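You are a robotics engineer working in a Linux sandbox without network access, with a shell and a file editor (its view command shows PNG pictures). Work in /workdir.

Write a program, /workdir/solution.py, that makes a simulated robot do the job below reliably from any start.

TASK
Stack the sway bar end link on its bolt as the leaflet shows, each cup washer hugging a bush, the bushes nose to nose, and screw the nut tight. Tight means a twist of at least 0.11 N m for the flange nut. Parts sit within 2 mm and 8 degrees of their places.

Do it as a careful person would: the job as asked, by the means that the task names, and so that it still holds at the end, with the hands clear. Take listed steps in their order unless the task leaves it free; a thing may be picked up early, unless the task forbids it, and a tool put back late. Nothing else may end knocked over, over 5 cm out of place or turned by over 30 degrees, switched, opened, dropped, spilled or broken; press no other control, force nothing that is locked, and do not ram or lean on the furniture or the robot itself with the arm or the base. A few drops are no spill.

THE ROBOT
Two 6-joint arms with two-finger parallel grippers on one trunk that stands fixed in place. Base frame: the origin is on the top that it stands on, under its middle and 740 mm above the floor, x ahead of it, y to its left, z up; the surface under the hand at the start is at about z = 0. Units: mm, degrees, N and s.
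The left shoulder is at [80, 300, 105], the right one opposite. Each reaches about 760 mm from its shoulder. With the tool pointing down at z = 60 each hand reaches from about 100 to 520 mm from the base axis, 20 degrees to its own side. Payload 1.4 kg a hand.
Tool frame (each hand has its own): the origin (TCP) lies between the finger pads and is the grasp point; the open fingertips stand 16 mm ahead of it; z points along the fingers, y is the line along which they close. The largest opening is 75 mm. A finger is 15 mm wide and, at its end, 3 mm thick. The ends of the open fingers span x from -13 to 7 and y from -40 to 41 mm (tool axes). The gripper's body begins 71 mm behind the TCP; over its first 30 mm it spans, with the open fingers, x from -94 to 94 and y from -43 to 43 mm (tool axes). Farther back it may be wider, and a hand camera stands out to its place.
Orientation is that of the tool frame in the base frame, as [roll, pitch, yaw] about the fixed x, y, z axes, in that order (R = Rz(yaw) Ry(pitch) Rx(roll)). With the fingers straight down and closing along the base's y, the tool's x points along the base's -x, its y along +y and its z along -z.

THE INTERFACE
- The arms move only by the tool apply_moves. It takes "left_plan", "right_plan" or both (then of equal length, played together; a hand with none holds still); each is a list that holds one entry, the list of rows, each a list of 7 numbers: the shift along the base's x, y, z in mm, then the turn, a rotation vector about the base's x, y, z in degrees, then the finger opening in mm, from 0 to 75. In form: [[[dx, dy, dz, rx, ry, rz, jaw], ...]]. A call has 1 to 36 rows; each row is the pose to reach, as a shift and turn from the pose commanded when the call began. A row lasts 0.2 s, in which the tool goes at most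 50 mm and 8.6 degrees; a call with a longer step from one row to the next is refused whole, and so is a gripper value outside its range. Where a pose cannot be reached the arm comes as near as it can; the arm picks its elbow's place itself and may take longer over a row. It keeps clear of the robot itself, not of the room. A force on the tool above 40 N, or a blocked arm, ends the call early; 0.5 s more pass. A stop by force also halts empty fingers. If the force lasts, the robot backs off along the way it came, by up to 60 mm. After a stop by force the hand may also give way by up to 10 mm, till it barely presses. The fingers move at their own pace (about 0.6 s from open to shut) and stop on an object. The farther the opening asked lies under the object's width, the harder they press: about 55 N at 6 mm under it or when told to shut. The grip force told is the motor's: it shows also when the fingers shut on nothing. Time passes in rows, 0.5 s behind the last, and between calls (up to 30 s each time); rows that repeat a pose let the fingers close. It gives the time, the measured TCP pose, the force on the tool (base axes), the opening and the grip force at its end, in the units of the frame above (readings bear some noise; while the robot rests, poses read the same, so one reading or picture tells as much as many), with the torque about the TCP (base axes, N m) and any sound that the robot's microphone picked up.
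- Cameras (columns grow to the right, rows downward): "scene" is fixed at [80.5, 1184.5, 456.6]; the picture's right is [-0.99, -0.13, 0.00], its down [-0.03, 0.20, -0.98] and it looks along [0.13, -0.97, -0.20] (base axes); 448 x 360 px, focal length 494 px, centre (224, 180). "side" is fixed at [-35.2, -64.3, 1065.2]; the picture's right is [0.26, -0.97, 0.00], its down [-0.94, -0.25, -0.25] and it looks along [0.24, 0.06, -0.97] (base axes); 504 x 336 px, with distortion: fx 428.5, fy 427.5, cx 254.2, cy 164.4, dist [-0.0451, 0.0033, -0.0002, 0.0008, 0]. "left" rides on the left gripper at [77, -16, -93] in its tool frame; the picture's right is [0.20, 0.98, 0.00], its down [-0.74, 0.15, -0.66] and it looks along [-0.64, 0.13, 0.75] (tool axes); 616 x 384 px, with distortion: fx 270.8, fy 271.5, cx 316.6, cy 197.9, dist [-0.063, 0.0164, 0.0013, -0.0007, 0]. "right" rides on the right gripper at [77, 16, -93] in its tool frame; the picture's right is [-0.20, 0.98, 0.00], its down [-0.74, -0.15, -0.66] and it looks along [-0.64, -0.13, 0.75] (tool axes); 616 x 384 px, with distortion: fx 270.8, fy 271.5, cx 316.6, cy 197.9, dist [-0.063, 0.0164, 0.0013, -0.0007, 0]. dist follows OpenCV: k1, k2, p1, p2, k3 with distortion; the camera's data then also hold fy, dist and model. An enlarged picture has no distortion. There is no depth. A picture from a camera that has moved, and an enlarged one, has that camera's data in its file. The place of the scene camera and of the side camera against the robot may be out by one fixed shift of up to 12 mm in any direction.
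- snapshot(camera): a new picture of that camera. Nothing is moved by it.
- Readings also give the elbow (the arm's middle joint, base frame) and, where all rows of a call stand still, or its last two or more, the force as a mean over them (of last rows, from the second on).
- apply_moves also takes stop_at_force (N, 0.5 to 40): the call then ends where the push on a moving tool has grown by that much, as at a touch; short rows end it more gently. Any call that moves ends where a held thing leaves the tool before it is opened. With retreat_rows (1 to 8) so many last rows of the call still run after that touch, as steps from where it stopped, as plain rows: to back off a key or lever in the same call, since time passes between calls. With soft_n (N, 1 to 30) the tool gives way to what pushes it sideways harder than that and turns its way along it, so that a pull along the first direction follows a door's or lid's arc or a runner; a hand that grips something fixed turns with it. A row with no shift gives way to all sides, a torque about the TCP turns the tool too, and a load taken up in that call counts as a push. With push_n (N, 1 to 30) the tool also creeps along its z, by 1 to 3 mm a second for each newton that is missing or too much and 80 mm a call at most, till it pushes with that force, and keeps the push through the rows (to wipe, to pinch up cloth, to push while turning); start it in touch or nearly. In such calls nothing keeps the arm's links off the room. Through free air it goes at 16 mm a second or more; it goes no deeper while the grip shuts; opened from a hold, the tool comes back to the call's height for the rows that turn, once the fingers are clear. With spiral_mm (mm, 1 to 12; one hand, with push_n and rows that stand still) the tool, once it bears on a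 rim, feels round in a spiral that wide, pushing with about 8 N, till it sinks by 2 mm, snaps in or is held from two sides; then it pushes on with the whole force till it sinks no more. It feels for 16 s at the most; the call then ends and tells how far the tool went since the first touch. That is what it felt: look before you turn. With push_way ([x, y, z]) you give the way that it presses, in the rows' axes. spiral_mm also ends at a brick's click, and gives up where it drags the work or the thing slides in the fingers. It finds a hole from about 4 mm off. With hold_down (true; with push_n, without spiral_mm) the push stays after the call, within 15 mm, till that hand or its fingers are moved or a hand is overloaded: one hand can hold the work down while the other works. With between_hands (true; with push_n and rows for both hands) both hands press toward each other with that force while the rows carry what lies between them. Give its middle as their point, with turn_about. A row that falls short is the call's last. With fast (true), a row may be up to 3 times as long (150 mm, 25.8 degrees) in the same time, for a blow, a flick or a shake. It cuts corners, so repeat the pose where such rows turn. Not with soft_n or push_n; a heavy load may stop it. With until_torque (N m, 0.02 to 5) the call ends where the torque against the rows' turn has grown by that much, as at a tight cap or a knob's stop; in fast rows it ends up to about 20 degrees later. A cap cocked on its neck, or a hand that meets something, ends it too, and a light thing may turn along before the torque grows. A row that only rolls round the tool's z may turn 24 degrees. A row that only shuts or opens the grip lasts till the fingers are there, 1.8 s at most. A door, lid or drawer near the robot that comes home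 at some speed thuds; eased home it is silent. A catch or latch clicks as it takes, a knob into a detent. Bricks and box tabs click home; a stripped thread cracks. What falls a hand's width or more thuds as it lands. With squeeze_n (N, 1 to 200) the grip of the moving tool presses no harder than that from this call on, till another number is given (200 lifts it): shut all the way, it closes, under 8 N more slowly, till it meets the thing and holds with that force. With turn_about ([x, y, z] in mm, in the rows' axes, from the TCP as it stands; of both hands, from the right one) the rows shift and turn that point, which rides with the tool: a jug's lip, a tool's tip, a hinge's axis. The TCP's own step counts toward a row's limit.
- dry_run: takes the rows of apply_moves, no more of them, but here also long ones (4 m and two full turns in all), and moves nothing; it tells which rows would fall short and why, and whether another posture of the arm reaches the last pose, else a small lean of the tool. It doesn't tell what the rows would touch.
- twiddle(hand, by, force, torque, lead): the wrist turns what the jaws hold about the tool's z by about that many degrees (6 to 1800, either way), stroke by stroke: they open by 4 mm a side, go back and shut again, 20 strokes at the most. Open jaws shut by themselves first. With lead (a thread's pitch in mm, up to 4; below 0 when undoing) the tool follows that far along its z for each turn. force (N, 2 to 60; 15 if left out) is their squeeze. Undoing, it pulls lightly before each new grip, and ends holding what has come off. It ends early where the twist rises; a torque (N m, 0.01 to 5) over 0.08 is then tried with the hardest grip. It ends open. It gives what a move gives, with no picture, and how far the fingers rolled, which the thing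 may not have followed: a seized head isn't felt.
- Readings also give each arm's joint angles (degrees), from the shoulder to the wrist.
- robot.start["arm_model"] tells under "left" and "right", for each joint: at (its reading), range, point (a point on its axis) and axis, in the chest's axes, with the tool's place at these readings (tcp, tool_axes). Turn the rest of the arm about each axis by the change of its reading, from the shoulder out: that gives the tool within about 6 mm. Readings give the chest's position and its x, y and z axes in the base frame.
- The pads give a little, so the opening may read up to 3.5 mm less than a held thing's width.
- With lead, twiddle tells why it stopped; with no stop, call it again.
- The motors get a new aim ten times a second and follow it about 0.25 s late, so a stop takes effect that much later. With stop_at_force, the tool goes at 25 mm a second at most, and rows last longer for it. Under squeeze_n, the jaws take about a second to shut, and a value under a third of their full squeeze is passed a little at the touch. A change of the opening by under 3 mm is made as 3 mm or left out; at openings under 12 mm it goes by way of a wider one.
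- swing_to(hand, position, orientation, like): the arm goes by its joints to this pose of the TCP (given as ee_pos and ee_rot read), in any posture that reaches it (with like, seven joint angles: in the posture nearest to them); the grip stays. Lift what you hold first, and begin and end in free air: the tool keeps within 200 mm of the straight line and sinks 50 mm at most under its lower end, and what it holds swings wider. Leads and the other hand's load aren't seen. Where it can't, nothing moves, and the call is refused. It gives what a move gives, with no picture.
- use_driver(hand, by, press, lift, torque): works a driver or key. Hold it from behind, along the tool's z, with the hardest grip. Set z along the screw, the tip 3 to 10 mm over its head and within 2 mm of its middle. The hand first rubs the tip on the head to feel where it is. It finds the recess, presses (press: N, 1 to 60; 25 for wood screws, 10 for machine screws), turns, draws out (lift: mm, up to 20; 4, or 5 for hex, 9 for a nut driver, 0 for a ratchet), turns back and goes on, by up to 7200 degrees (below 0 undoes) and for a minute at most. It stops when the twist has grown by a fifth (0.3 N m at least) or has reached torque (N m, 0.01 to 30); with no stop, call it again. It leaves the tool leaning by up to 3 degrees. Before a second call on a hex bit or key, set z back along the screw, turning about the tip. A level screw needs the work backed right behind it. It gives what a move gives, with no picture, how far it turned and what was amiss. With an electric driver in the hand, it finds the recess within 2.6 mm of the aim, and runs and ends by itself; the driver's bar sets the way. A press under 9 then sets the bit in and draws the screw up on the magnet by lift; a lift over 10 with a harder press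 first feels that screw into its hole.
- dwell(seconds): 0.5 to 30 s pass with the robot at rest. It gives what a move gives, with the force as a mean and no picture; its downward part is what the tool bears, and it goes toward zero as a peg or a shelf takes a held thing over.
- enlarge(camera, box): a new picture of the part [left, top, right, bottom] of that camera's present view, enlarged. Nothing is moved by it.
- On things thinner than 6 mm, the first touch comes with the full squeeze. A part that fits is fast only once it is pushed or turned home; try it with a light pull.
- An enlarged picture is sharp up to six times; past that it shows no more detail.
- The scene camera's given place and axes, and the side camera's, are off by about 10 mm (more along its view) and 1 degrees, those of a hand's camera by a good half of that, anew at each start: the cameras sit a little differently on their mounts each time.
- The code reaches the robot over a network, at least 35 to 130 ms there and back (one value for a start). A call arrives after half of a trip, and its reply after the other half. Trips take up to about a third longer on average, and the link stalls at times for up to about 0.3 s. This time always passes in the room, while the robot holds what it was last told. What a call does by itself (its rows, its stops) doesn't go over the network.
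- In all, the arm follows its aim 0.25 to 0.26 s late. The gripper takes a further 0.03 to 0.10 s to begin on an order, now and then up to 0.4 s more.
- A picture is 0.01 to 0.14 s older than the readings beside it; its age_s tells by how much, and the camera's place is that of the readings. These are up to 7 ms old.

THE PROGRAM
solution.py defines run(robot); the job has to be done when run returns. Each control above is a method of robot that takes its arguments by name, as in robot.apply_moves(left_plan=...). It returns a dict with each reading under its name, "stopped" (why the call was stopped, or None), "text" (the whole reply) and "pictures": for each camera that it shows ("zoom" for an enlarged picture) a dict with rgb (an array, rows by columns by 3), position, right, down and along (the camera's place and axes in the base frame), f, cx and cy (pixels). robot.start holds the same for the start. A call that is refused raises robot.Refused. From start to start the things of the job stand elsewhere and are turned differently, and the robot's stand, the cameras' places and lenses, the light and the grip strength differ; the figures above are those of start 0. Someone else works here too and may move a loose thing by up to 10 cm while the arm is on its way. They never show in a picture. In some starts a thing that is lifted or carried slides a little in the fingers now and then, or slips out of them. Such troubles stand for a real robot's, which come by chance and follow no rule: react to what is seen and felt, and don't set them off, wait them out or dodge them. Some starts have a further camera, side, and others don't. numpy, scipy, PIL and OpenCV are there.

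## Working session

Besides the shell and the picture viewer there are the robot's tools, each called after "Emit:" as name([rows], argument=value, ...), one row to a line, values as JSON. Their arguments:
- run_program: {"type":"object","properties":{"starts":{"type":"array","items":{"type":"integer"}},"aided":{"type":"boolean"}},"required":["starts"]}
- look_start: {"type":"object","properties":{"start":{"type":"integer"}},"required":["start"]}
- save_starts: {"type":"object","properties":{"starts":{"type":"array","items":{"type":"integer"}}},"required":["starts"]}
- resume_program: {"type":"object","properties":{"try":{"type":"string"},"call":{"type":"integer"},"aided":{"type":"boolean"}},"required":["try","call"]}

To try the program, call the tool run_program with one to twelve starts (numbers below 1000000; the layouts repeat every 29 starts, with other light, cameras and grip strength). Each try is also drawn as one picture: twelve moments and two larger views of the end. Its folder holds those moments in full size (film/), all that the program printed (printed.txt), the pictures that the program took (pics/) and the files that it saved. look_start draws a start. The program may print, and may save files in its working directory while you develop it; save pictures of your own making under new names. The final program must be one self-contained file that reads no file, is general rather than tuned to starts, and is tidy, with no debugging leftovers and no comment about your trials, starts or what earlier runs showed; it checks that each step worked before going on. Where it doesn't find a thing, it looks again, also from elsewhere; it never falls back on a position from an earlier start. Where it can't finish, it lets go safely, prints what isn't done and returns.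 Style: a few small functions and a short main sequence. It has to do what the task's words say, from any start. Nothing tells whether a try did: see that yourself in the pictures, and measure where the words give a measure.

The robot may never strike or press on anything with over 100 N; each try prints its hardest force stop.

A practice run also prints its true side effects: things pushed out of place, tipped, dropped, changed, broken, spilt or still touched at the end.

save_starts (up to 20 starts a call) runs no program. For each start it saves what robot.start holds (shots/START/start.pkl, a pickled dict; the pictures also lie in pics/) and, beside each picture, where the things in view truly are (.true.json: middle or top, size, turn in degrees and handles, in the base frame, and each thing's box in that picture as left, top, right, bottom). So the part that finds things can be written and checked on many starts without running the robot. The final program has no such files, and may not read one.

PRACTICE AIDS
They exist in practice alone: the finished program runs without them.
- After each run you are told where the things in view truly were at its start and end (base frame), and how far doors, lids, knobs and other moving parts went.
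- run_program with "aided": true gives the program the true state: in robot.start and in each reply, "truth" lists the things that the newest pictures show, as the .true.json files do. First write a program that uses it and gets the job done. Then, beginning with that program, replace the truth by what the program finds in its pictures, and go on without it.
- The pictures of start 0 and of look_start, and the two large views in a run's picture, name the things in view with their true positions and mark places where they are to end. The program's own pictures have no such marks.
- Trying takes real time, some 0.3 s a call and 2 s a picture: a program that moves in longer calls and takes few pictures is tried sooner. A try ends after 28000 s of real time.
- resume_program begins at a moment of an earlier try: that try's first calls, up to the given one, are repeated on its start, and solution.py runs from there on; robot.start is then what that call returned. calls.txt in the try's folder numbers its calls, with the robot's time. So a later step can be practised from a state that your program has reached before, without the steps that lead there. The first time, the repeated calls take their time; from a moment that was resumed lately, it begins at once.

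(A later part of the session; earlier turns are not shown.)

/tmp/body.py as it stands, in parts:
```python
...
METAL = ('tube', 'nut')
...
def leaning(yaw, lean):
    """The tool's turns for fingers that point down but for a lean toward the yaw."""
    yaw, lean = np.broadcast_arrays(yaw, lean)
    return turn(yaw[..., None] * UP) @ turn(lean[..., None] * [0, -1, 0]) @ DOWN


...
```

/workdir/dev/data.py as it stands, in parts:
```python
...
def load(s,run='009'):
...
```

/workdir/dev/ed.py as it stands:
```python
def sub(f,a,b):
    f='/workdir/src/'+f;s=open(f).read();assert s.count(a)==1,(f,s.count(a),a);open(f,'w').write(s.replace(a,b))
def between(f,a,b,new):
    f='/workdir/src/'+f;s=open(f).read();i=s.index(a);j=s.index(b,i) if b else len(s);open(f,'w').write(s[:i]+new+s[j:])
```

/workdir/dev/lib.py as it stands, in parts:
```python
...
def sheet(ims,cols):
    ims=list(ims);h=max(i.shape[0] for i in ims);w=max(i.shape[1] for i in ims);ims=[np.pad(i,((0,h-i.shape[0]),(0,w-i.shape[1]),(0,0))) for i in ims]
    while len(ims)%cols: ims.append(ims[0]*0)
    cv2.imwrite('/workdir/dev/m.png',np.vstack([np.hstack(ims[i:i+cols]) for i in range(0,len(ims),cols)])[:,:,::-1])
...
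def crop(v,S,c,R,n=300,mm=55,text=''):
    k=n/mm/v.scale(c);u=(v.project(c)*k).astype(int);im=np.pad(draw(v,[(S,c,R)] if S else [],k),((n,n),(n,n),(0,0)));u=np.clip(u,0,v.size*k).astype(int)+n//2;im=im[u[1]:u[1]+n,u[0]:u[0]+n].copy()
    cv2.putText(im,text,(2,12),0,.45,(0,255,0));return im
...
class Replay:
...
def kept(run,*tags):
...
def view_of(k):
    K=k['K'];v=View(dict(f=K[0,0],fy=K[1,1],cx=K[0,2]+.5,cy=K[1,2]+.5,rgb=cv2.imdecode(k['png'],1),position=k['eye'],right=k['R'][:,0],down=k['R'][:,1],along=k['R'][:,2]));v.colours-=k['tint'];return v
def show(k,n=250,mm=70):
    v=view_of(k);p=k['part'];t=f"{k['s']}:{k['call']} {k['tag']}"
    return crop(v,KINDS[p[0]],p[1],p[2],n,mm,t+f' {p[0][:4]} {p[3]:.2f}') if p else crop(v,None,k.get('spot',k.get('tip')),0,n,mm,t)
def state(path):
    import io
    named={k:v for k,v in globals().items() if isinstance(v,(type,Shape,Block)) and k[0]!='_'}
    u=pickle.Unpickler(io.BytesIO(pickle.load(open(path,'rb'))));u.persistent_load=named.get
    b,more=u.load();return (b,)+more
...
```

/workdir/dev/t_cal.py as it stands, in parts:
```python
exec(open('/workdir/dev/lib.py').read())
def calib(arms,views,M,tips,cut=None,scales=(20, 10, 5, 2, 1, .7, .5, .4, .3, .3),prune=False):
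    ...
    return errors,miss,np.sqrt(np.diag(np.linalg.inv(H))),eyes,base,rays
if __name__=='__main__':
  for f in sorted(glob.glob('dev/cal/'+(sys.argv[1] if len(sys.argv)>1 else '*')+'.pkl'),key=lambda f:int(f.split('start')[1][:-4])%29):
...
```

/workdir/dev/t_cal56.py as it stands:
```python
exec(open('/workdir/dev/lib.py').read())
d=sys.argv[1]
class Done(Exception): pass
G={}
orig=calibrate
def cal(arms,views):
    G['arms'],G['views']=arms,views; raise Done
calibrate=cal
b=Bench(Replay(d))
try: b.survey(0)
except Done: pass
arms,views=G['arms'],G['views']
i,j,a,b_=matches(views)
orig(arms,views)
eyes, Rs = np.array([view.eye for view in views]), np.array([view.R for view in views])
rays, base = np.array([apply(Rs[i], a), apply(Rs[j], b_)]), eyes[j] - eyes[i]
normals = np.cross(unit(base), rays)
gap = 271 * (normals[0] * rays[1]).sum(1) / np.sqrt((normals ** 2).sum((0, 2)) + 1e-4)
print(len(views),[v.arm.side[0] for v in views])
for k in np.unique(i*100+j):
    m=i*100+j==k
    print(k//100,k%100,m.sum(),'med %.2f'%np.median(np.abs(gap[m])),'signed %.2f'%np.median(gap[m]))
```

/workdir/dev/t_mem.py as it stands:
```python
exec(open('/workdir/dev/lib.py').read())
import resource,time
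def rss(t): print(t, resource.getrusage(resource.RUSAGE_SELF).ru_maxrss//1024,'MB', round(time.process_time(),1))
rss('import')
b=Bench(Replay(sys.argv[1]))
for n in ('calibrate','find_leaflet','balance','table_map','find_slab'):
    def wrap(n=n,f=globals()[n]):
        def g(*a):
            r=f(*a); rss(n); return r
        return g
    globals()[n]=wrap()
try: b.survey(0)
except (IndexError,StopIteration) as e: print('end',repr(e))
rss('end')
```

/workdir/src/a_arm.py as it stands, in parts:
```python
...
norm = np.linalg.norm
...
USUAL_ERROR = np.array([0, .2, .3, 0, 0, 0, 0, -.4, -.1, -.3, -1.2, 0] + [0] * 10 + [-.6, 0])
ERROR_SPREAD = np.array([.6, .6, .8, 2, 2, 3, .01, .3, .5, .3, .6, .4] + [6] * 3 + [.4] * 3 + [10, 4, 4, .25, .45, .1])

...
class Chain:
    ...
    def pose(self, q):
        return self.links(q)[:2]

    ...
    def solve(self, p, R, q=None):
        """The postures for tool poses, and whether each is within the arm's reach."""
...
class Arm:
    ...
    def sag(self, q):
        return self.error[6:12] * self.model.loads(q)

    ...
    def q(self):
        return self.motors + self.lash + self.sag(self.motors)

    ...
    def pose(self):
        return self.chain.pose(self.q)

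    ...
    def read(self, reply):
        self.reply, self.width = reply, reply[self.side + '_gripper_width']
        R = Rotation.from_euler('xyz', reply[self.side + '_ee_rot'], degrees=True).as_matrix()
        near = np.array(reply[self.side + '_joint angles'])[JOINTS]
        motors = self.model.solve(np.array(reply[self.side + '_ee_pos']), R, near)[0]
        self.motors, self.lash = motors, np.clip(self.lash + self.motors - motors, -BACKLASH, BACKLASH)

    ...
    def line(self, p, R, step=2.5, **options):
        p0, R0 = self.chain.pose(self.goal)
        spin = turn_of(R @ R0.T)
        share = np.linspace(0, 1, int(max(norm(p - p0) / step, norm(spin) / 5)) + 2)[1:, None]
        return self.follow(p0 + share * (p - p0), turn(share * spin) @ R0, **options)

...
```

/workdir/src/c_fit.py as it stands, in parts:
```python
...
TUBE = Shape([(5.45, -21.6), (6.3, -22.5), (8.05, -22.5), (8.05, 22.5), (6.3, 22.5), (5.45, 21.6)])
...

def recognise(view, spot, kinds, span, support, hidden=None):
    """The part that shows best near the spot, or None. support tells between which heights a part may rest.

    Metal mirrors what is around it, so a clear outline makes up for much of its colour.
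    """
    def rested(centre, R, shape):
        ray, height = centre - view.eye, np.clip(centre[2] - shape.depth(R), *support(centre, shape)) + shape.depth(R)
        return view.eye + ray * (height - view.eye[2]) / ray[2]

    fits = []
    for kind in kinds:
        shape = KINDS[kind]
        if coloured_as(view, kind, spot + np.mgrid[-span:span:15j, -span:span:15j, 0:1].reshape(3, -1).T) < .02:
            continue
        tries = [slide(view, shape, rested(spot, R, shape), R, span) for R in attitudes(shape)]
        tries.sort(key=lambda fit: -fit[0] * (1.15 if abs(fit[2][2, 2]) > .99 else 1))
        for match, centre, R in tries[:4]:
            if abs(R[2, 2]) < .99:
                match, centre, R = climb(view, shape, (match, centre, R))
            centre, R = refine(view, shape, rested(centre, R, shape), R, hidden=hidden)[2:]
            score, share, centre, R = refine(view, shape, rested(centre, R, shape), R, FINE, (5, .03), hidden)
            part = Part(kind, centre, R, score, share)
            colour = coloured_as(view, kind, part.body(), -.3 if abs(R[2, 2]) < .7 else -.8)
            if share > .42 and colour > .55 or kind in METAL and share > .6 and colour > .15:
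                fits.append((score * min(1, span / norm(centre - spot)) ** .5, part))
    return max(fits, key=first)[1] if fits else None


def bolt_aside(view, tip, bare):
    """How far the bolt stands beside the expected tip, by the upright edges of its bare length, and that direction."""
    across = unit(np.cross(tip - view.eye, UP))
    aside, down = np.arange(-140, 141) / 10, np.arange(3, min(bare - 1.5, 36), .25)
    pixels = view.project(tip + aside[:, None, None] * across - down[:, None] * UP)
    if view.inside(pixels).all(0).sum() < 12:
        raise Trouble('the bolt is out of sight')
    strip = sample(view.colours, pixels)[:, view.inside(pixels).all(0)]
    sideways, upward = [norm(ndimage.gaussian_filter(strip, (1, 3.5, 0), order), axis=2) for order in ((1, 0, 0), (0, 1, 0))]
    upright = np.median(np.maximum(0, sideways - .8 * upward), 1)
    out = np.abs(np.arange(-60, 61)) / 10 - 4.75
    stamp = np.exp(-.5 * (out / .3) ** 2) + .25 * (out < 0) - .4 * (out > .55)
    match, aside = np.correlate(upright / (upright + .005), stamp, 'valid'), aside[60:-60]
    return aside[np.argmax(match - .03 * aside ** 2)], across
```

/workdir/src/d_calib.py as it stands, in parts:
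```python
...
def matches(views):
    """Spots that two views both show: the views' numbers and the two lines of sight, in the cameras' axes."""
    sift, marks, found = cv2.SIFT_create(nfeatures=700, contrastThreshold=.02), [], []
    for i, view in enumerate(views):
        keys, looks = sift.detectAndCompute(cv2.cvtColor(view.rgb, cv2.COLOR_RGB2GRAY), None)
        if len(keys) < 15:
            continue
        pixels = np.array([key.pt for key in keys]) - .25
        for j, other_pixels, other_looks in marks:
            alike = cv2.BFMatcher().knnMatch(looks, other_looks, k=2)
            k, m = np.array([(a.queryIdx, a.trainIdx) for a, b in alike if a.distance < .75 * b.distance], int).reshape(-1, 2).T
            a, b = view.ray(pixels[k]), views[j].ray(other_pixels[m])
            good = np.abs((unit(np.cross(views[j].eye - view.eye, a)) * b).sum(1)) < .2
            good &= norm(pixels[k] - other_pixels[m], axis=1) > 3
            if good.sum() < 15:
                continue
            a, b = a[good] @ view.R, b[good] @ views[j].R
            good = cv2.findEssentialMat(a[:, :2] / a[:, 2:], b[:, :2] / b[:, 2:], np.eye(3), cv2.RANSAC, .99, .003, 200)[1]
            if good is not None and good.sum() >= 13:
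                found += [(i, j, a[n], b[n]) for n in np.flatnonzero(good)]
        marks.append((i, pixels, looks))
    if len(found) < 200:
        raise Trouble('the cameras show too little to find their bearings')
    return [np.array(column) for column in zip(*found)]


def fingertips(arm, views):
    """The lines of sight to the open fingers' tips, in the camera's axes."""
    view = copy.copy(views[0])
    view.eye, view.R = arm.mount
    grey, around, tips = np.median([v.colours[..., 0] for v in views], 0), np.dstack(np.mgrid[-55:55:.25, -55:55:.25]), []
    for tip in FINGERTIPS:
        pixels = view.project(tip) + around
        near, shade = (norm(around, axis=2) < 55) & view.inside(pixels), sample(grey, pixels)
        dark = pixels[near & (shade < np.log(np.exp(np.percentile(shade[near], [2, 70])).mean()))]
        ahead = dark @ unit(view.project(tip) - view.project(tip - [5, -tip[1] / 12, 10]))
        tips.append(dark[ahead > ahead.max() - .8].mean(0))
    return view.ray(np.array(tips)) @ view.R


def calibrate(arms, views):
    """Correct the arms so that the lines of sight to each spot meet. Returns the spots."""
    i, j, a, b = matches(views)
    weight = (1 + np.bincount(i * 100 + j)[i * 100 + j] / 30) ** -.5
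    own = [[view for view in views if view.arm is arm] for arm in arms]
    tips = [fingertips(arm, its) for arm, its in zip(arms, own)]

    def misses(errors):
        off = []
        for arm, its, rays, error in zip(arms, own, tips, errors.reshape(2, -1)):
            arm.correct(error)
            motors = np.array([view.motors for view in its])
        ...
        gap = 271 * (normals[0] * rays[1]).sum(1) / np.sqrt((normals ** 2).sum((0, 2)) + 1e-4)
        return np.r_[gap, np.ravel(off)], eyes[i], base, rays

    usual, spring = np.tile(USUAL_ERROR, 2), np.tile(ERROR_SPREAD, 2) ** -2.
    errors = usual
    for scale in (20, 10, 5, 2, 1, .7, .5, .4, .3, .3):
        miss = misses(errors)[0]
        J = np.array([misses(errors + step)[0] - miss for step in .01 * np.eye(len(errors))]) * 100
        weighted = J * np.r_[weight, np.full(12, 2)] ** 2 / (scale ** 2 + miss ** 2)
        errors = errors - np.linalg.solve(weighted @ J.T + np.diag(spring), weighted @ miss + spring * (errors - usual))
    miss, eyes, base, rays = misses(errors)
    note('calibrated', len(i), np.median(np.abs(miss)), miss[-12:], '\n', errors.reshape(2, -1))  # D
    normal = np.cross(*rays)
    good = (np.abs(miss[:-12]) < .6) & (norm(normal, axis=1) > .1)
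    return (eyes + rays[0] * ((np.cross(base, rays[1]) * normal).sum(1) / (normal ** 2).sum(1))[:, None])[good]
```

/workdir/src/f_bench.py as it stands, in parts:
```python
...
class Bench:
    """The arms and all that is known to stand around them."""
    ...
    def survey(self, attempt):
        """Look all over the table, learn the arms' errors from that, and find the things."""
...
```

```bash
cd /workdir; cat >> dev/t_cal56.py <<'E'
ims=[]
for (u,v) in ((22,10),(17,7),(15,10),(14,0),(23,18),(18,4)):
    m=(i==u)&(j==v)
    im=np.hstack([views[u].rgb,views[v].rgb]).copy()
    for aa,bb,g in zip(a[m],b_[m],gap[m]):
        p=(views[u].K@(aa/aa[2]))[:2].astype(int); q=(views[v].K@(bb/bb[2]))[:2].astype(int)+[616,0]
        cv2.line(im,tuple(p.tolist()),tuple(q.tolist()),(0,255,0) if abs(g)<1 else (255,0,0),1)
    ims.append(cv2.resize(im,None,fx=.75,fy=.75,interpolation=cv2.INTER_AREA))
sheet(ims,2)
E
python dev/t_cal56.py runs/030_start56 >/dev/null
```

```text
(no output)
```

View /workdir/dev/m.png

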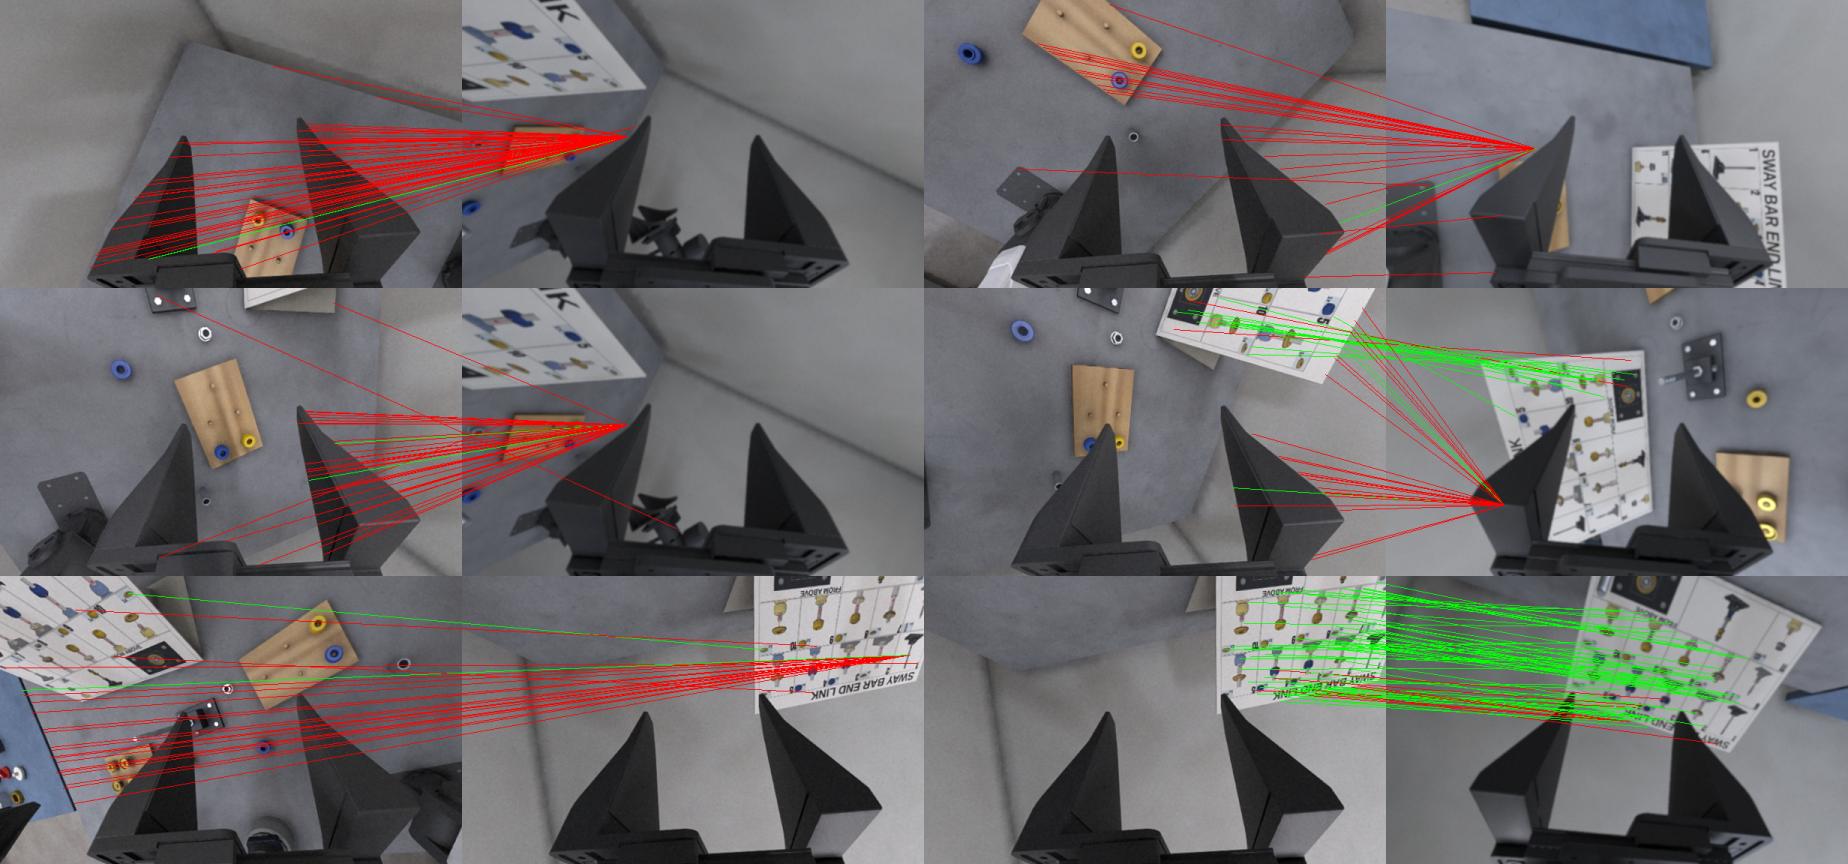

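```bash
cd /workdir; cat > /tmp/e.py <<'E'
exec(open('/workdir/dev/ed.py').read())
sub('d_calib.py',"""            k, m = np.array([(a.queryIdx, a.trainIdx) for a, b in alike if a.distance < .75 * b.distance], int).reshape(-1, 2).T
""","""            best = {a.trainIdx: a.queryIdx for a, b in sorted(alike, key=lambda pair: -pair[0].distance) if a.distance < .75 * b.distance}
            m, k = np.array(list(best.items()), int).reshape(-1, 2).T
""")
E
python /tmp/e.py; cat > dev/t_cal2.py <<'E'
exec(open('/workdir/dev/t_cal.py').read().split("if __name__")[0])
class Done(Exception): pass
G={}
def calibrate(arms,views):
    G['arms'],G['views']=arms,views; raise Done
src=open('src/d_calib.py').read().split('def fingertips')[0]
for d in sys.argv[1:]:
    try:
        b=Bench(Replay(d)); b.survey(0)
    except Done: pass
    arms,views=G['arms'],G['views']; tips=[fingertips(arm,[v for v in views if v.arm is arm]) for arm in arms]
    st=[(v.eye,v.R) for v in views]
    for name,s in (('700',src),('1500',src.replace('nfeatures=700','nfeatures=1500')),('1500 e',src.replace('nfeatures=700','nfeatures=1500, edgeThreshold=6')),('1500 10',src.replace('nfeatures=700','nfeatures=1500').replace('< 15','< 11').replace('>= 13','>= 10'))):
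        exec(s)
        for v,(e_,R_) in zip(views,st): v.eye,v.R=e_,R_
        import time;t=time.process_time()
        M=matches(views); i,j=M[:2];t=time.process_time()-t
        e,miss,sd=calib(arms,views,M,tips,cut=5)[:3]; ok=np.abs(miss[:-12])<.6; L=np.array([v.arm.side=='left' for v in views])
        print(d[5:],name,round(t),'in',(ok&L[i]&L[j]).sum(),(ok&(L[i]!=L[j])).sum(),(ok&~L[i]&~L[j]).sum(),'out',(np.abs(miss)>3).sum(),'L',e[[1,2,3,4,18,19,20,21,22]],'R',e[24+np.array([1,2,3,4,21,22])],flush=True)
E
python dev/t_cal2.py runs/030_start56 runs/030_start70 runs/025_start41 runs/025_start43 runs/030_start72 | cut -c1-220
```

```text
030_start56 700 3 in 2107 553 235 out 73 L [-0.03  0.05 -2.72  2.25 -8.76  0.88  2.75  0.01  0.07] R [ 0.4   0.91  0.33  0.95 -0.12 -1.28]
030_start56 1500 4 in 2111 566 253 out 75 L [-0.03  0.08 -2.73  2.24 -8.64  1.42  3.07 -0.01  0.07] R [ 0.48  0.77  0.34  0.92 -0.11 -1.28]
030_start56 1500 e 3 in 1804 495 208 out 75 L [-0.04  0.16 -2.72  2.23 -8.39  1.2  -0.11 -0.   -0.36] R [ 0.32  0.86  0.45  0.94  0.01 -0.84]
030_start56 1500 10 4 in 2161 661 273 out 119 L [-0.06  0.16 -2.72  2.25 -9.02  1.68  3.32 -0.    0.05] R [ 0.33  0.74  0.38  0.9  -0.13 -1.26]
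030_start70 700 4 in 2096 1080 437 out 86 L [ 0.74  0.03  0.91  0.5   0.31 -1.37  1.67 -0.05 -0.69] R [ 0.42 -0.04  0.99  0.24 -0.02 -0.51]
030_start70 1500 4 in 2165 1068 464 out 90 L [ 0.74  0.04  0.9   0.49  0.37 -1.35  1.43 -0.04 -0.71] R [ 0.42 -0.08  1.    0.24 -0.02 -0.49]
030_start70 1500 e 2 in 1844 874 341 out 72 L [ 0.67  0.26  0.8   0.49  1.03 -1.82  0.53 -0.07 -0.7 ] R [ 0.64  0.32  0.61  0.33  0.05 -0.5 ]
030_start70 1500 10 4 in 2199 1139 469 out 126 L [ 0.78  0.04  0.88  0.5   0.38 -1.32  1.36 -0.05 -0.73] R [ 0.43 -0.04  0.98  0.24 -0.   -0.48]
025_start41 700 3 in 2352 1303 470 out 88 L [ 0.35  1.09  0.32  0.48  0.77 -2.43  2.74 -0.   -0.68] R [ 0.43 -0.34  1.05  0.26 -0.11 -0.52]
025_start41 1500 4 in 2406 1288 470 out 100 L [ 0.34  1.1   0.3   0.48  0.75 -2.22  2.66 -0.02 -0.7 ] R [ 0.44 -0.34  1.05  0.27 -0.09 -0.5 ]
025_start41 1500 e 2 in 2067 1089 368 out 62 L [ 0.32  1.25  0.28  0.47  0.56 -2.17  3.43 -0.04 -0.64] R [ 0.34 -0.27  1.07  0.25 -0.1  -0.56]
025_start41 1500 10 4 in 2426 1368 520 out 150 L [ 0.34  1.12  0.29  0.48  0.87 -1.81  2.12 -0.03 -0.76] R [ 0.49 -0.4   1.04  0.27 -0.05 -0.44]
025_start43 700 4 in 1955 947 312 out 90 L [ 1.02 -0.71  1.88 -1.41  2.19  2.5  -1.8   0.1  -0.27] R [ 0.99  0.6  -0.72 -0.9  -0.03 -0.93]
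025_start43 1500 5 in 2039 955 341 out 83 L [ 1.   -0.63  1.85 -1.41  2.24  2.39 -1.83  0.12 -0.28] R [ 0.99  0.68 -0.76 -0.91 -0.05 -0.93]
025_start43 1500 e 3 in 1743 764 255 out 74 L [ 0.96 -0.49  1.79 -1.41  2.37  2.54 -1.23  0.1  -0.25] R [ 1.09  0.56 -0.63 -0.89 -0.05 -0.95]
025_start43 1500 10 5 in 2101 1044 375 out 162 L [ 1.07 -0.83  1.89 -1.4   2.5   2.86 -1.8   0.16 -0.27] R [ 1.08  0.72 -0.89 -0.92 -0.09 -0.93]
030_start72 700 3 in 2132 1074 358 out 98 L [ 0.96 -0.86  1.86 -1.32  1.87  2.18 -0.65  0.07 -0.24] R [ 0.98  0.84 -0.77 -0.98 -0.04 -0.96]
030_start72 1500 4 in 2299 1117 384 out 102 L [ 0.93 -0.78  1.82 -1.32  2.14  2.35 -0.57  0.11 -0.3 ] R [ 1.01  0.75 -0.82 -1.   -0.08 -0.9 ]
030_start72 1500 e 3 in 1936 858 330 out 76 L [ 0.96 -0.9   1.9  -1.31  1.3   1.88 -0.37  0.1  -0.24] R [ 0.78  0.55 -0.4  -1.02 -0.09 -0.96]
030_start72 1500 10 4 in 2347 1237 415 out 191 L [ 0.94 -0.83  1.85 -1.33  2.35  2.21 -0.91  0.14 -0.35] R [ 1.    0.65 -0.83 -1.   -0.11 -0.85]
```

```bash
cd /workdir; cat > dev/t_cache2.py <<'E'
exec(open('/workdir/dev/lib.py').read())
class Done(Exception): pass
G={}
def calibrate(arms,views):
    G['arms'],G['views']=arms,views; raise Done
os.makedirs('dev/cal2',exist_ok=True)
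src=open('src/d_calib.py').read().split('def fingertips')[0]
for d in sys.argv[1:]:
    out='dev/cal2/'+os.path.basename(d)+'.pkl'
    try:
        b=Bench(Replay(d)); b.survey(0)
    except Done: pass
    except Exception as e: print(d,repr(e)[:80]); continue
    arms,views=G['arms'],G['views']; Ms=[]
    for s in (src,src.replace('nfeatures=700','nfeatures=1000, edgeThreshold=6'),src.replace('nfeatures=700, contrastThreshold=.02','nfeatures=1200, contrastThreshold=.01, edgeThreshold=7')):
        exec(s); Ms.append(matches(views))
    tips=[fingertips(arm,[v for v in views if v.arm is arm]) for arm in arms]
    for a in arms: a.robot=None; a.reply=None; a.lens=None
    for v in views: v.rgb=v.colours=None
    pickle.dump((arms,views,Ms,tips),open(out,'wb'))
E
(python dev/t_cache2.py runs/030_start{56,70,72,181,210} runs/025_start{41,43,65} > /tmp/a.txt 2>&1 &) ; python dev/t_cache2.py runs/029_* runs/028_start{65,123,152}; sleep 25; ls dev/cal2
cat > dev/t_cal3.py <<'E'
exec(open('/workdir/dev/t_cal.py').read().split("if __name__")[0])
fs=sorted(glob.glob('dev/cal2/*.pkl'),key=lambda f:int(f.split('start')[1][:-4])%29)
Ds=[pickle.load(open(f,'rb')) for f in fs]; lay=np.array([int(f.split('start')[1][:-4])%29 for f in fs])
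base=ERROR_SPREAD.copy()
def leaning_(a,b): return leaning(np.array(a),np.array(b))
for m in range(3):
  for z,t in ((4,.45),(2,.3)):
    ERROR_SPREAD[20],ERROR_SPREAD[22]=z,t; out=[]
    for D in Ds:
        arms=D[0]; e=calib(arms,D[1],D[2][m],D[3],cut=5)[0]; ps=[]
        for arm,y in zip(arms,(1,-1)):
            q=arm.model.solve(np.array([290.,60*y,60]),leaning_(-45.*y,30.))[0]
            ps.append(arm.chain.pose(q+arm.sag(q))[0]-[290,60*y,60])
        out.append(np.r_[ps[0]-ps[1],(ps[0]+ps[1])/2,e[20],e[22]-e[46]])
    out=np.array(out)
    print(m,z,t,'n',len(D[2][m][0]),'sd7',out[lay==7].std(0),'d12',np.diff(out[lay==12],axis=0)[0,:3],'d14',np.diff(out[lay==14],axis=0)[0,:3],'56',out[lay==27][0],flush=True)
E
python dev/t_cal3.py | cut -c1-260
```

```text
025_start41.pkl
025_start43.pkl
025_start65.pkl
028_start123.pkl
028_start152.pkl
028_start65.pkl
029_start123.pkl
029_start152.pkl
029_start65.pkl
029_start94.pkl
030_start181.pkl
030_start210.pkl
030_start56.pkl
030_start70.pkl
030_start72.pkl
0 4 0.45 n 3206 sd7 [0.56 0.4  0.37 0.46 0.4  0.5  0.28 0.13] d12 [ 0.57 -0.32  0.32] d14 [ 0.99  0.03 -2.45] 56 [-5.79  1.5  11.6   0.46 -6.04 -1.68  2.75  1.35]
0 2 0.3 n 3206 sd7 [0.55 0.4  0.36 0.46 0.4  0.5  0.2  0.13] d12 [ 0.5  -0.35  0.43] d14 [ 0.83  0.06 -2.2 ] 56 [-5.57  1.68 10.55  0.18 -6.1  -1.43  1.3   1.03]
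1 4 0.45 n 2785 sd7 [0.59 0.46 0.41 0.39 0.35 0.44 0.31 0.16] d12 [ 2.12 -0.54 -1.34] d14 [ 1.35  0.8  -1.81] 56 [-4.79  1.47  8.4  -0.08 -6.09 -1.21 -0.11  0.49]
1 2 0.3 n 2785 sd7 [0.59 0.47 0.37 0.39 0.34 0.44 0.21 0.15] d12 [ 1.83 -0.56 -0.41] d14 [ 1.25  0.78 -1.69] 56 [-4.77  1.5   8.23 -0.12 -6.02 -1.14 -0.23  0.39]
2 4 0.45 n 3051 sd7 [0.57 0.4  0.44 0.35 0.33 0.35 0.29 0.14] d12 [ 0.71 -2.04 -0.16] d14 [ 0.57  0.35 -2.59] 56 [-5.43  1.37 10.02  0.38 -5.83 -1.4   1.53  0.94]
2 2 0.3 n 3051 sd7 [0.57 0.41 0.41 0.35 0.33 0.35 0.21 0.14] d12 [ 0.66 -2.03  0.02] d14 [ 0.45  0.35 -2.35] 56 [-5.21  1.62  9.8   0.36 -5.83 -1.36  0.98  0.87]
```

```bash
cd /workdir; cat > /tmp/e.py <<'E'
exec(open('/workdir/dev/ed.py').read())
sub('d_calib.py',"cv2.SIFT_create(nfeatures=700, contrastThreshold=.02), [], []","cv2.SIFT_create(nfeatures=1200, contrastThreshold=.01, edgeThreshold=7), [], []")
sub('d_calib.py',"""        weighted = J * np.r_[weight, np.full(12, 2)] ** 2 / (scale ** 2 + miss ** 2)
""","""        trust = np.r_[weight / (1 + (miss[:-12] / scale / 5) ** 2), np.full(12, 4)]
        weighted = J * trust / (scale ** 2 + miss ** 2)
""")
sub('d_calib.py',"weight = (1 + np.bincount(i * 100 + j)[i * 100 + j] / 30) ** -.5","weight = 1 / (1 + np.bincount(i * 100 + j)[i * 100 + j] / 30)")
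sub('a_arm.py',"[10, 4, 4, .25, .45, .1]","[10, 4, 2.2, .25, .35, .1]")
E
python /tmp/e.py; for s in 56 51; do python dev/t_mem.py runs/030_start$s 2>&1 | cut -c1-230 | grep -v "^table_map\|^find_slab\|^balance"; done; cat runs/030_start56/printed.txt; grep -n "TROUBLE" runs/030_start49/log.txt
```

```text
import 92 MB 0.2
calibrated 3051 0.19 [ 0.22 -0.02  0.14 -0.15 -0.17 -0.01  0.02 -0.09 -0.02 -0.01  0.11 -0.03] 
 [[ 0.78 -0.06  0.2  -2.75  2.24  2.18  0.   -0.42  0.   -0.59 -1.25  0.21  6.25 -3.76 -9.58  0.55  0.71 -0.04 -8.34  1.16  1.07 -0.06 -0.15 -0.02]
 [ 0.47  0.48  0.89  0.39  0.96  0.39  0.   -0.17 -0.03 -0.33 -0.87 -0.31  7.55 -1.99 -1.92  0.34 -0.76 -0.53  8.33 -1.17 -1.07 -0.08 -1.05  0.01]]
calibrate 274 MB 5.6
find_leaflet 274 MB 5.6
map [306.  70. 188.] [array([306.,  70.,   0.]), array([ 348., -166.,    0.]), array([242., 326.,   0.])] 8 41
look [ 384. -220.   20.] right 0.75
travel right [ 19.64  -4.18 110.07  56.76 109.77   5.75] 0
look [214. 388.  20.] left 0.7
travel left [-14.58  -7.24 113.68  71.87  85.35   9.75] 0
look [270. 384.  20.] left 0.09
end StopIteration('replay 69: dry_run != enlarge')
end 304 MB 13.0
import 93 MB 0.2
calibrated 3572 0.18 [ 0.06  0.02  0.04 -0.29  0.04 -0.22  0.42  0.04  0.28 -0.36 -0.02 -0.21] 
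 [[-0.15  0.11  0.18 -0.89 -1.61  1.46  0.   -0.16 -0.2  -0.21 -1.01 -0.34  1.01  2.03  3.59  0.24  0.04  0.37 -4.5   2.9   0.06  0.02 -0.31  0.  ]
 [-0.31  0.88 -0.01  2.05 -0.71 -1.63  0.   -0.31 -0.21 -0.26 -1.04 -0.34 -5.08 -0.69 -1.77  0.26 -0.05  0.26  4.49 -2.9  -0.05 -0.03 -0.89 -0.01]]
calibrate 265 MB 5.7
find_leaflet 265 MB 5.7
map [ 300. -130.  188.] [array([ 300., -130.,    0.]), array([274., 120.,   0.]), array([ 234., -368.,    0.])] 8 43
look [ 228. -434.   20.] right 0.73
travel right [ -6.8  -12.72 117.82  66.32  94.87  -3.06] 0
look [ 416. -486.   20.] right 0.69
travel right [-25.55   5.68 100.06  49.84  76.55 -12.38] 0
look [250. 108.  20.] left 0.69
travel left [ 23.66  -6.38 110.27  64.16  75.04 -14.69] 0
look [220. 162.  20.] left 0.59
travel left [ 32.38 -15.44 113.34  71.08  72.05 -13.69] 0
look [ 180. -406.   20.] right 0.74
travel right [ -3.63  -4.6  116.09  73.17  85.79   2.7 ] 0
look [300. 134.  20.] right 1.02
travel right [45.78 30.46 74.31 63.29 82.33 26.32] 1
Traceback (most recent call last):
  File "src", line 865, in <genexpr>
  File "src", line 254, in glide
  File "src", line 233, in play
  File "<string>", line 38, in call
StopIteration: replay 80: enlarge != apply_moves

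The above exception was the direct cause of the following exception:

Traceback (most recent call last):
  File "/workdir/dev/t_mem.py", line 12, in <module>
    try: b.survey(0)
         ~~~~~~~~^^^
  File "src", line 937, in survey
  File "src", line 985, in map_out
  File "src", line 989, in identify
  File "src", line 910, in look
  File "src", line 865, in travel
RuntimeError: generator raised StopIteration
Attempt 1: the washer did not go onto the bolt.
Attempt 1: no tube lies where a hand can take it.
Attempt 2: no tube lies where a hand can take it.
Attempt 1: the yellow bush is not seen on the stack.
Attempt 1: the washer is not seen on the stack.
Attempt 2: the washer is not where it was.
Attempt 1: the fingers did not get hold of the nut.
The end link is stacked and its nut is tight.
156:[263 46] TROUBLE the washer slipped in the fingers
260:[444 73] TROUBLE no yellow bush lies where a hand can take it
308:[550 85] TROUBLE the yellow bush slipped in the fingers
```

```bash
cd /workdir; sed -n 156,200p runs/030_start49/log.txt | grep -v travel | cut -c1-160; echo ...; sed -n 255,300p runs/030_start49/log.txt | grep -v travel | cut -c1-160; grep -c . runs/030_start56/log.txt;  grep -n "TROUBLE\|find tube\|map" runs/030_start56/log.txt | cut -c1-160
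```

```text
[263 46] TROUBLE the washer slipped in the fingers
[263 46] checkpoint trouble263 263
[347 54] map [290.9  -30.24 188.  ] [array([290., -30.,   0.]), array([ 242., -288.,    0.]), array([172., 124.,   0.])] 4 37
[347 54] look [ 272. -346.   20.] right 0.78
[350 55] find yellow bush [ 270.28 -346.62   24.38] [-0.03  0.   -1.  ] 0.83
[350 55] look [ 308. -202.   20.] right 0.6
[353 56] find None
[353 56] look [160. 190.  20.] left 0.74
[356 57] find washer [157.19 193.06  29.78] [-0.02 -0.04 -1.  ] 0.84
[356 57] look [208.  52.  20.] left 0.7
[359 58] find washer [206.91  56.24  18.91] [ 0.01 -0.    1.  ] 0.74
[359 58] look [372. -58.   8.] right 0.71
...
[440 72] carried [ 0.9   0.97 -0.44] [0.7, -1.3, 1.4] [0.02, 0.04, 0.04]
[443 72] look [291.12 -30.24 144.3 ] right 0.45
[444 73] seat yellow bush [292.27 -30.31 146.  ] [0.02 0.01 1.  ] 0.7
[444 73] seat [ 0.6  -0.61  2.04] 0.93
[444 73] checkpoint 7 444
[444 73] TROUBLE no yellow bush lies where a hand can take it
[444 73] checkpoint trouble444 444
[528 79] map [291.12 -30.24 188.  ] [array([290., -30.,   0.]), array([ 240., -286.,    0.]), array([170., 124.,   0.])] 2 33
[528 80] look [ 308. -202.   20.] right 0.72
[531 80] find yellow bush [ 308.93 -204.52   16.63] [ 0.64 -0.04  0.76] 0.79
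[531 81] look [160. 190.  20.] left 0.72
[534 81] find washer [158.25 193.1   29.03] [-0.02 -0.04 -1.  ] 0.83
[534 81] look [370. -58.   8.] right 0.81
[537 82] find nut [370.93 -55.22   4.83] [ 0.   -0.02  1.  ] 0.69
[537 84] stand by [ 38.21 -17.24 100.9   51.02  67.72  -7.5 ] 0.75
1131
4:[62 15] map [306.  74. 188.] [array([306.,  74.,   0.]), array([ 348., -164.,    0.]), array([240., 328.,   0.])] 8 43
207:[287 56] TROUBLE the washer did not go onto the bolt
243:[388 64] map [307.76  73.25 188.  ] [array([306.,  74.,   0.]), array([ 348., -164.,    0.]), array([240., 328.,   0.])] 5 38
337:[484 86] TROUBLE no tube lies where a hand can take it
369:[574 93] map [307.76  73.28 188.  ] [array([306.,  74.,   0.]), array([ 348., -164.,    0.]), array([240., 330.,   0.])] 4 37
449:[648 111] TROUBLE no tube lies where a hand can take it
481:[738 116] map [307.76  73.28 188.  ] [array([306.,  74.,   0.]), array([ 346., -162.,    0.]), array([240., 330.,   0.])] 4 34
496:[753 120] find tube [ 278.34 -307.76   19.65] [ 0.02 -0.01 -1.  ] 0.48
504:[762 124] find tube [275.51  36.51  18.69] [-0.01 -1.    0.03] 0.52
516:[774 128] find tube [278.99  34.61  17.36] [ 0.02 -0.99 -0.1 ] 0.54
539:[797 134] find tube [289.36 110.62  16.43] [ 1.   -0.01  0.06] 0.49
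674:[956 156] TROUBLE the yellow bush is not seen on the stack
706:[1046 162] map [307.79  73.22 188.  ] [array([306.,  74.,   0.]), array([ 348., -164.,    0.]), array([240., 328.,   0.])] 1 35
780:[1133 175] TROUBLE the washer is not seen on the stack
808:[1211 181] map [307.81  73.24 188.  ] [array([306.,  74.,   0.]), array([ 346., -162.,    0.]), array([238., 328.,   0.])] 1 31
823:[1231 184] TROUBLE the washer is not where it was
853:[1316 190] map [307.81  73.24 188.  ] [array([306.,  74.,   0.]), array([ 346., -162.,    0.]), array([240., 328.,   0.])] 1 32
976:[1454 213] TROUBLE the fingers did not get hold of the nut
1004:[1532 219] map [307.83  73.26 188.  ] [array([306.,  74.,   0.]), array([ 346., -162.,    0.]), array([240., 330.,   0.])] 0 30
```

```bash
cd /workdir; cat > dev/t_k.py <<'E'
exec(open('/workdir/dev/lib.py').read())
ks=[k for k in kept('030_start56','find') if (k['part'] and k['part'][0]=='tube') or norm(k['spot'][:2]-[278,-308])<30]
sheet([show(k,250,90) for k in ks],5)
for k in kept('03*','find')+kept('029*','find')+kept('025*','find'):
    if k['part'] and k['part'][0] in METAL and k['part'][3]<.62: print(k['run'],k['call'],k['part'][0],k['part'][1],k['part'][2][:,2],round(k['part'][3],2))
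E
python dev/t_k.py
```

```text
030_start181 83 nut [170.67 245.31   4.85] [-0.    0.03  1.  ] 0.55
030_start181 459 nut [158.74  52.67   5.56] [-0.    0.03  1.  ] 0.62
030_start210 85 nut [171.02 245.35   3.67] [-0.    0.05  1.  ] 0.55
030_start210 88 tube [342.6   46.52   7.66] [ 0.04  0.99 -0.1 ] 0.6
030_start210 130 tube [ 457.49 -245.97   17.21] [ 0.02 -1.    0.08] 0.42
030_start53 85 nut [197.23 130.39   6.92] [-0.02  0.02  1.  ] 0.61
030_start56 753 tube [ 278.34 -307.76   19.65] [ 0.02 -0.01 -1.  ] 0.48
030_start56 757 nut [348.02 -24.65   3.7 ] [-0.04 -0.02  1.  ] 0.52
030_start56 762 tube [275.51  36.51  18.69] [-0.01 -1.    0.03] 0.52
030_start56 774 tube [278.99  34.61  17.36] [ 0.02 -0.99 -0.1 ] 0.54
030_start56 797 tube [289.36 110.62  16.43] [ 1.   -0.01  0.06] 0.49
030_start56 1322 nut [347.63 -24.12   3.41] [-0.03 -0.01  1.  ] 0.59
030_start56 1535 nut [349.01 -22.99   3.25] [-0.01 -0.01  1.  ] 0.61
030_start57 307 nut [109.25  14.97   7.29] [0.02 0.02 1.  ] 0.61
030_start70 1186 nut [388.3  437.38   4.98] [-0.   -0.03  1.  ] 0.61
030_start72 107 nut [493.79 469.95   3.06] [0.03 0.01 1.  ] 0.55
029_start94 85 nut [172.17 245.82   5.18] [-0.03  0.02  1.  ] 0.6
025_start39 87 tube [410.41  -6.13  19.67] [-0.02  0.01 -1.  ] 0.6
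025_start45 248 tube [336.25  16.09  24.54] [-0.01 -0.01 -1.  ] 0.49
025_start45 254 nut [224.88 -62.42   4.47] [ 0.01 -0.03  1.  ] 0.59
025_start45 270 tube [168.28 590.43  12.08] [ 1.    0.02 -0.05] 0.49
025_start65 375 nut [171.28 246.25   5.17] [-0.02  0.03  1.  ] 0.61
025_start65 604 nut [169.67 245.83   4.69] [0.01 0.04 1.  ] 0.61
025_start65 721 nut [171.61 246.21   4.78] [-0.03  0.01  1.  ] 0.57
025_start65 997 nut [170.62 244.67   4.1 ] [-0.01  0.05  1.  ] 0.58
```

View /workdir/dev/m.png

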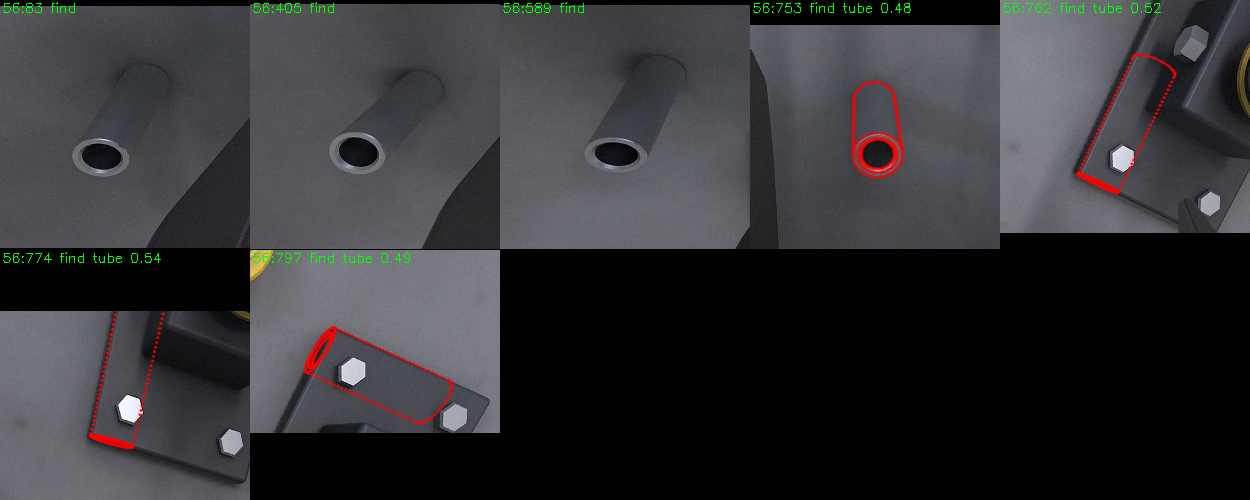

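```bash
cd /workdir; cat > dev/t_k2.py <<'E'
exec(open('/workdir/dev/lib.py').read())
import inspect
src=open('src/c_fit.py').read(); src=src[src.index('def recognise'):src.index('def bolt_aside')]
src=src.replace("if share > .42 and colour > .55 or kind in METAL and share > .6 and colour > .15:","part.colour=colour\n            if share > .25 and colour > .55 or kind in METAL and share > .6 and colour > .15:")
exec(src)
out=[]
for pat in sys.argv[2:]:
  for d in sorted(glob.glob('runs/'+pat)):
    if not os.path.exists(d+'/state_0.pkl'): continue
    try: b,=state(d+'/state_0.pkl')
    except Exception as e: print(d,e); continue
    for k in kept(os.path.basename(d),'find'):
        if k['spot'][2]==20: continue
        if k['part'] and k['part'][0]=='nut' and k['part'][3]>.6: continue
        v=view_of(k); p=recognise(v,k['spot'],['tube'],26,b.support)
        if p:
            out.append((k['run'],k['call'],p.share,abs(p.R[2,2])>.9,p.colour,crop(v,TUBE,p.centre,p.R,150,75,f"{k['s']}:{k['call']} {p.share:.2f}"),b.plate.gap(p.centre),p.score))
pickle.dump(out,open(sys.argv[1],'wb'))
E
(timeout 560 python dev/t_k2.py /tmp/o1.pkl '030_*' > /tmp/a.txt 2>&1 &) ; timeout 560 python dev/t_k2.py /tmp/o2.pkl '025_*' '029_*'; sleep 15; ls -la /tmp/o?.pkl; cat /tmp/a.txt
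```

```text
-rw-r--r-- 1 agent agent  720398 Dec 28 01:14 /tmp/o0.pkl
-rw-r--r-- 1 agent agent 2908899 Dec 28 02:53 /tmp/o1.pkl
-rw-r--r-- 1 agent agent 2638317 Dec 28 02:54 /tmp/o2.pkl
```

```bash
cd /workdir; cat > dev/t_k3.py <<'E'
exec(open('/workdir/dev/lib.py').read())
o=pickle.load(open('/tmp/o1.pkl','rb'))+pickle.load(open('/tmp/o2.pkl','rb'))
o=[x for x in o if .3<x[2]<.7]
o.sort(key=lambda x:(not x[3],-x[2])); print(len(o),sum(x[3] for x in o))
sheet([x[5] for x in o][:72],12)
E
python dev/t_k3.py
```

```text
34 16
```

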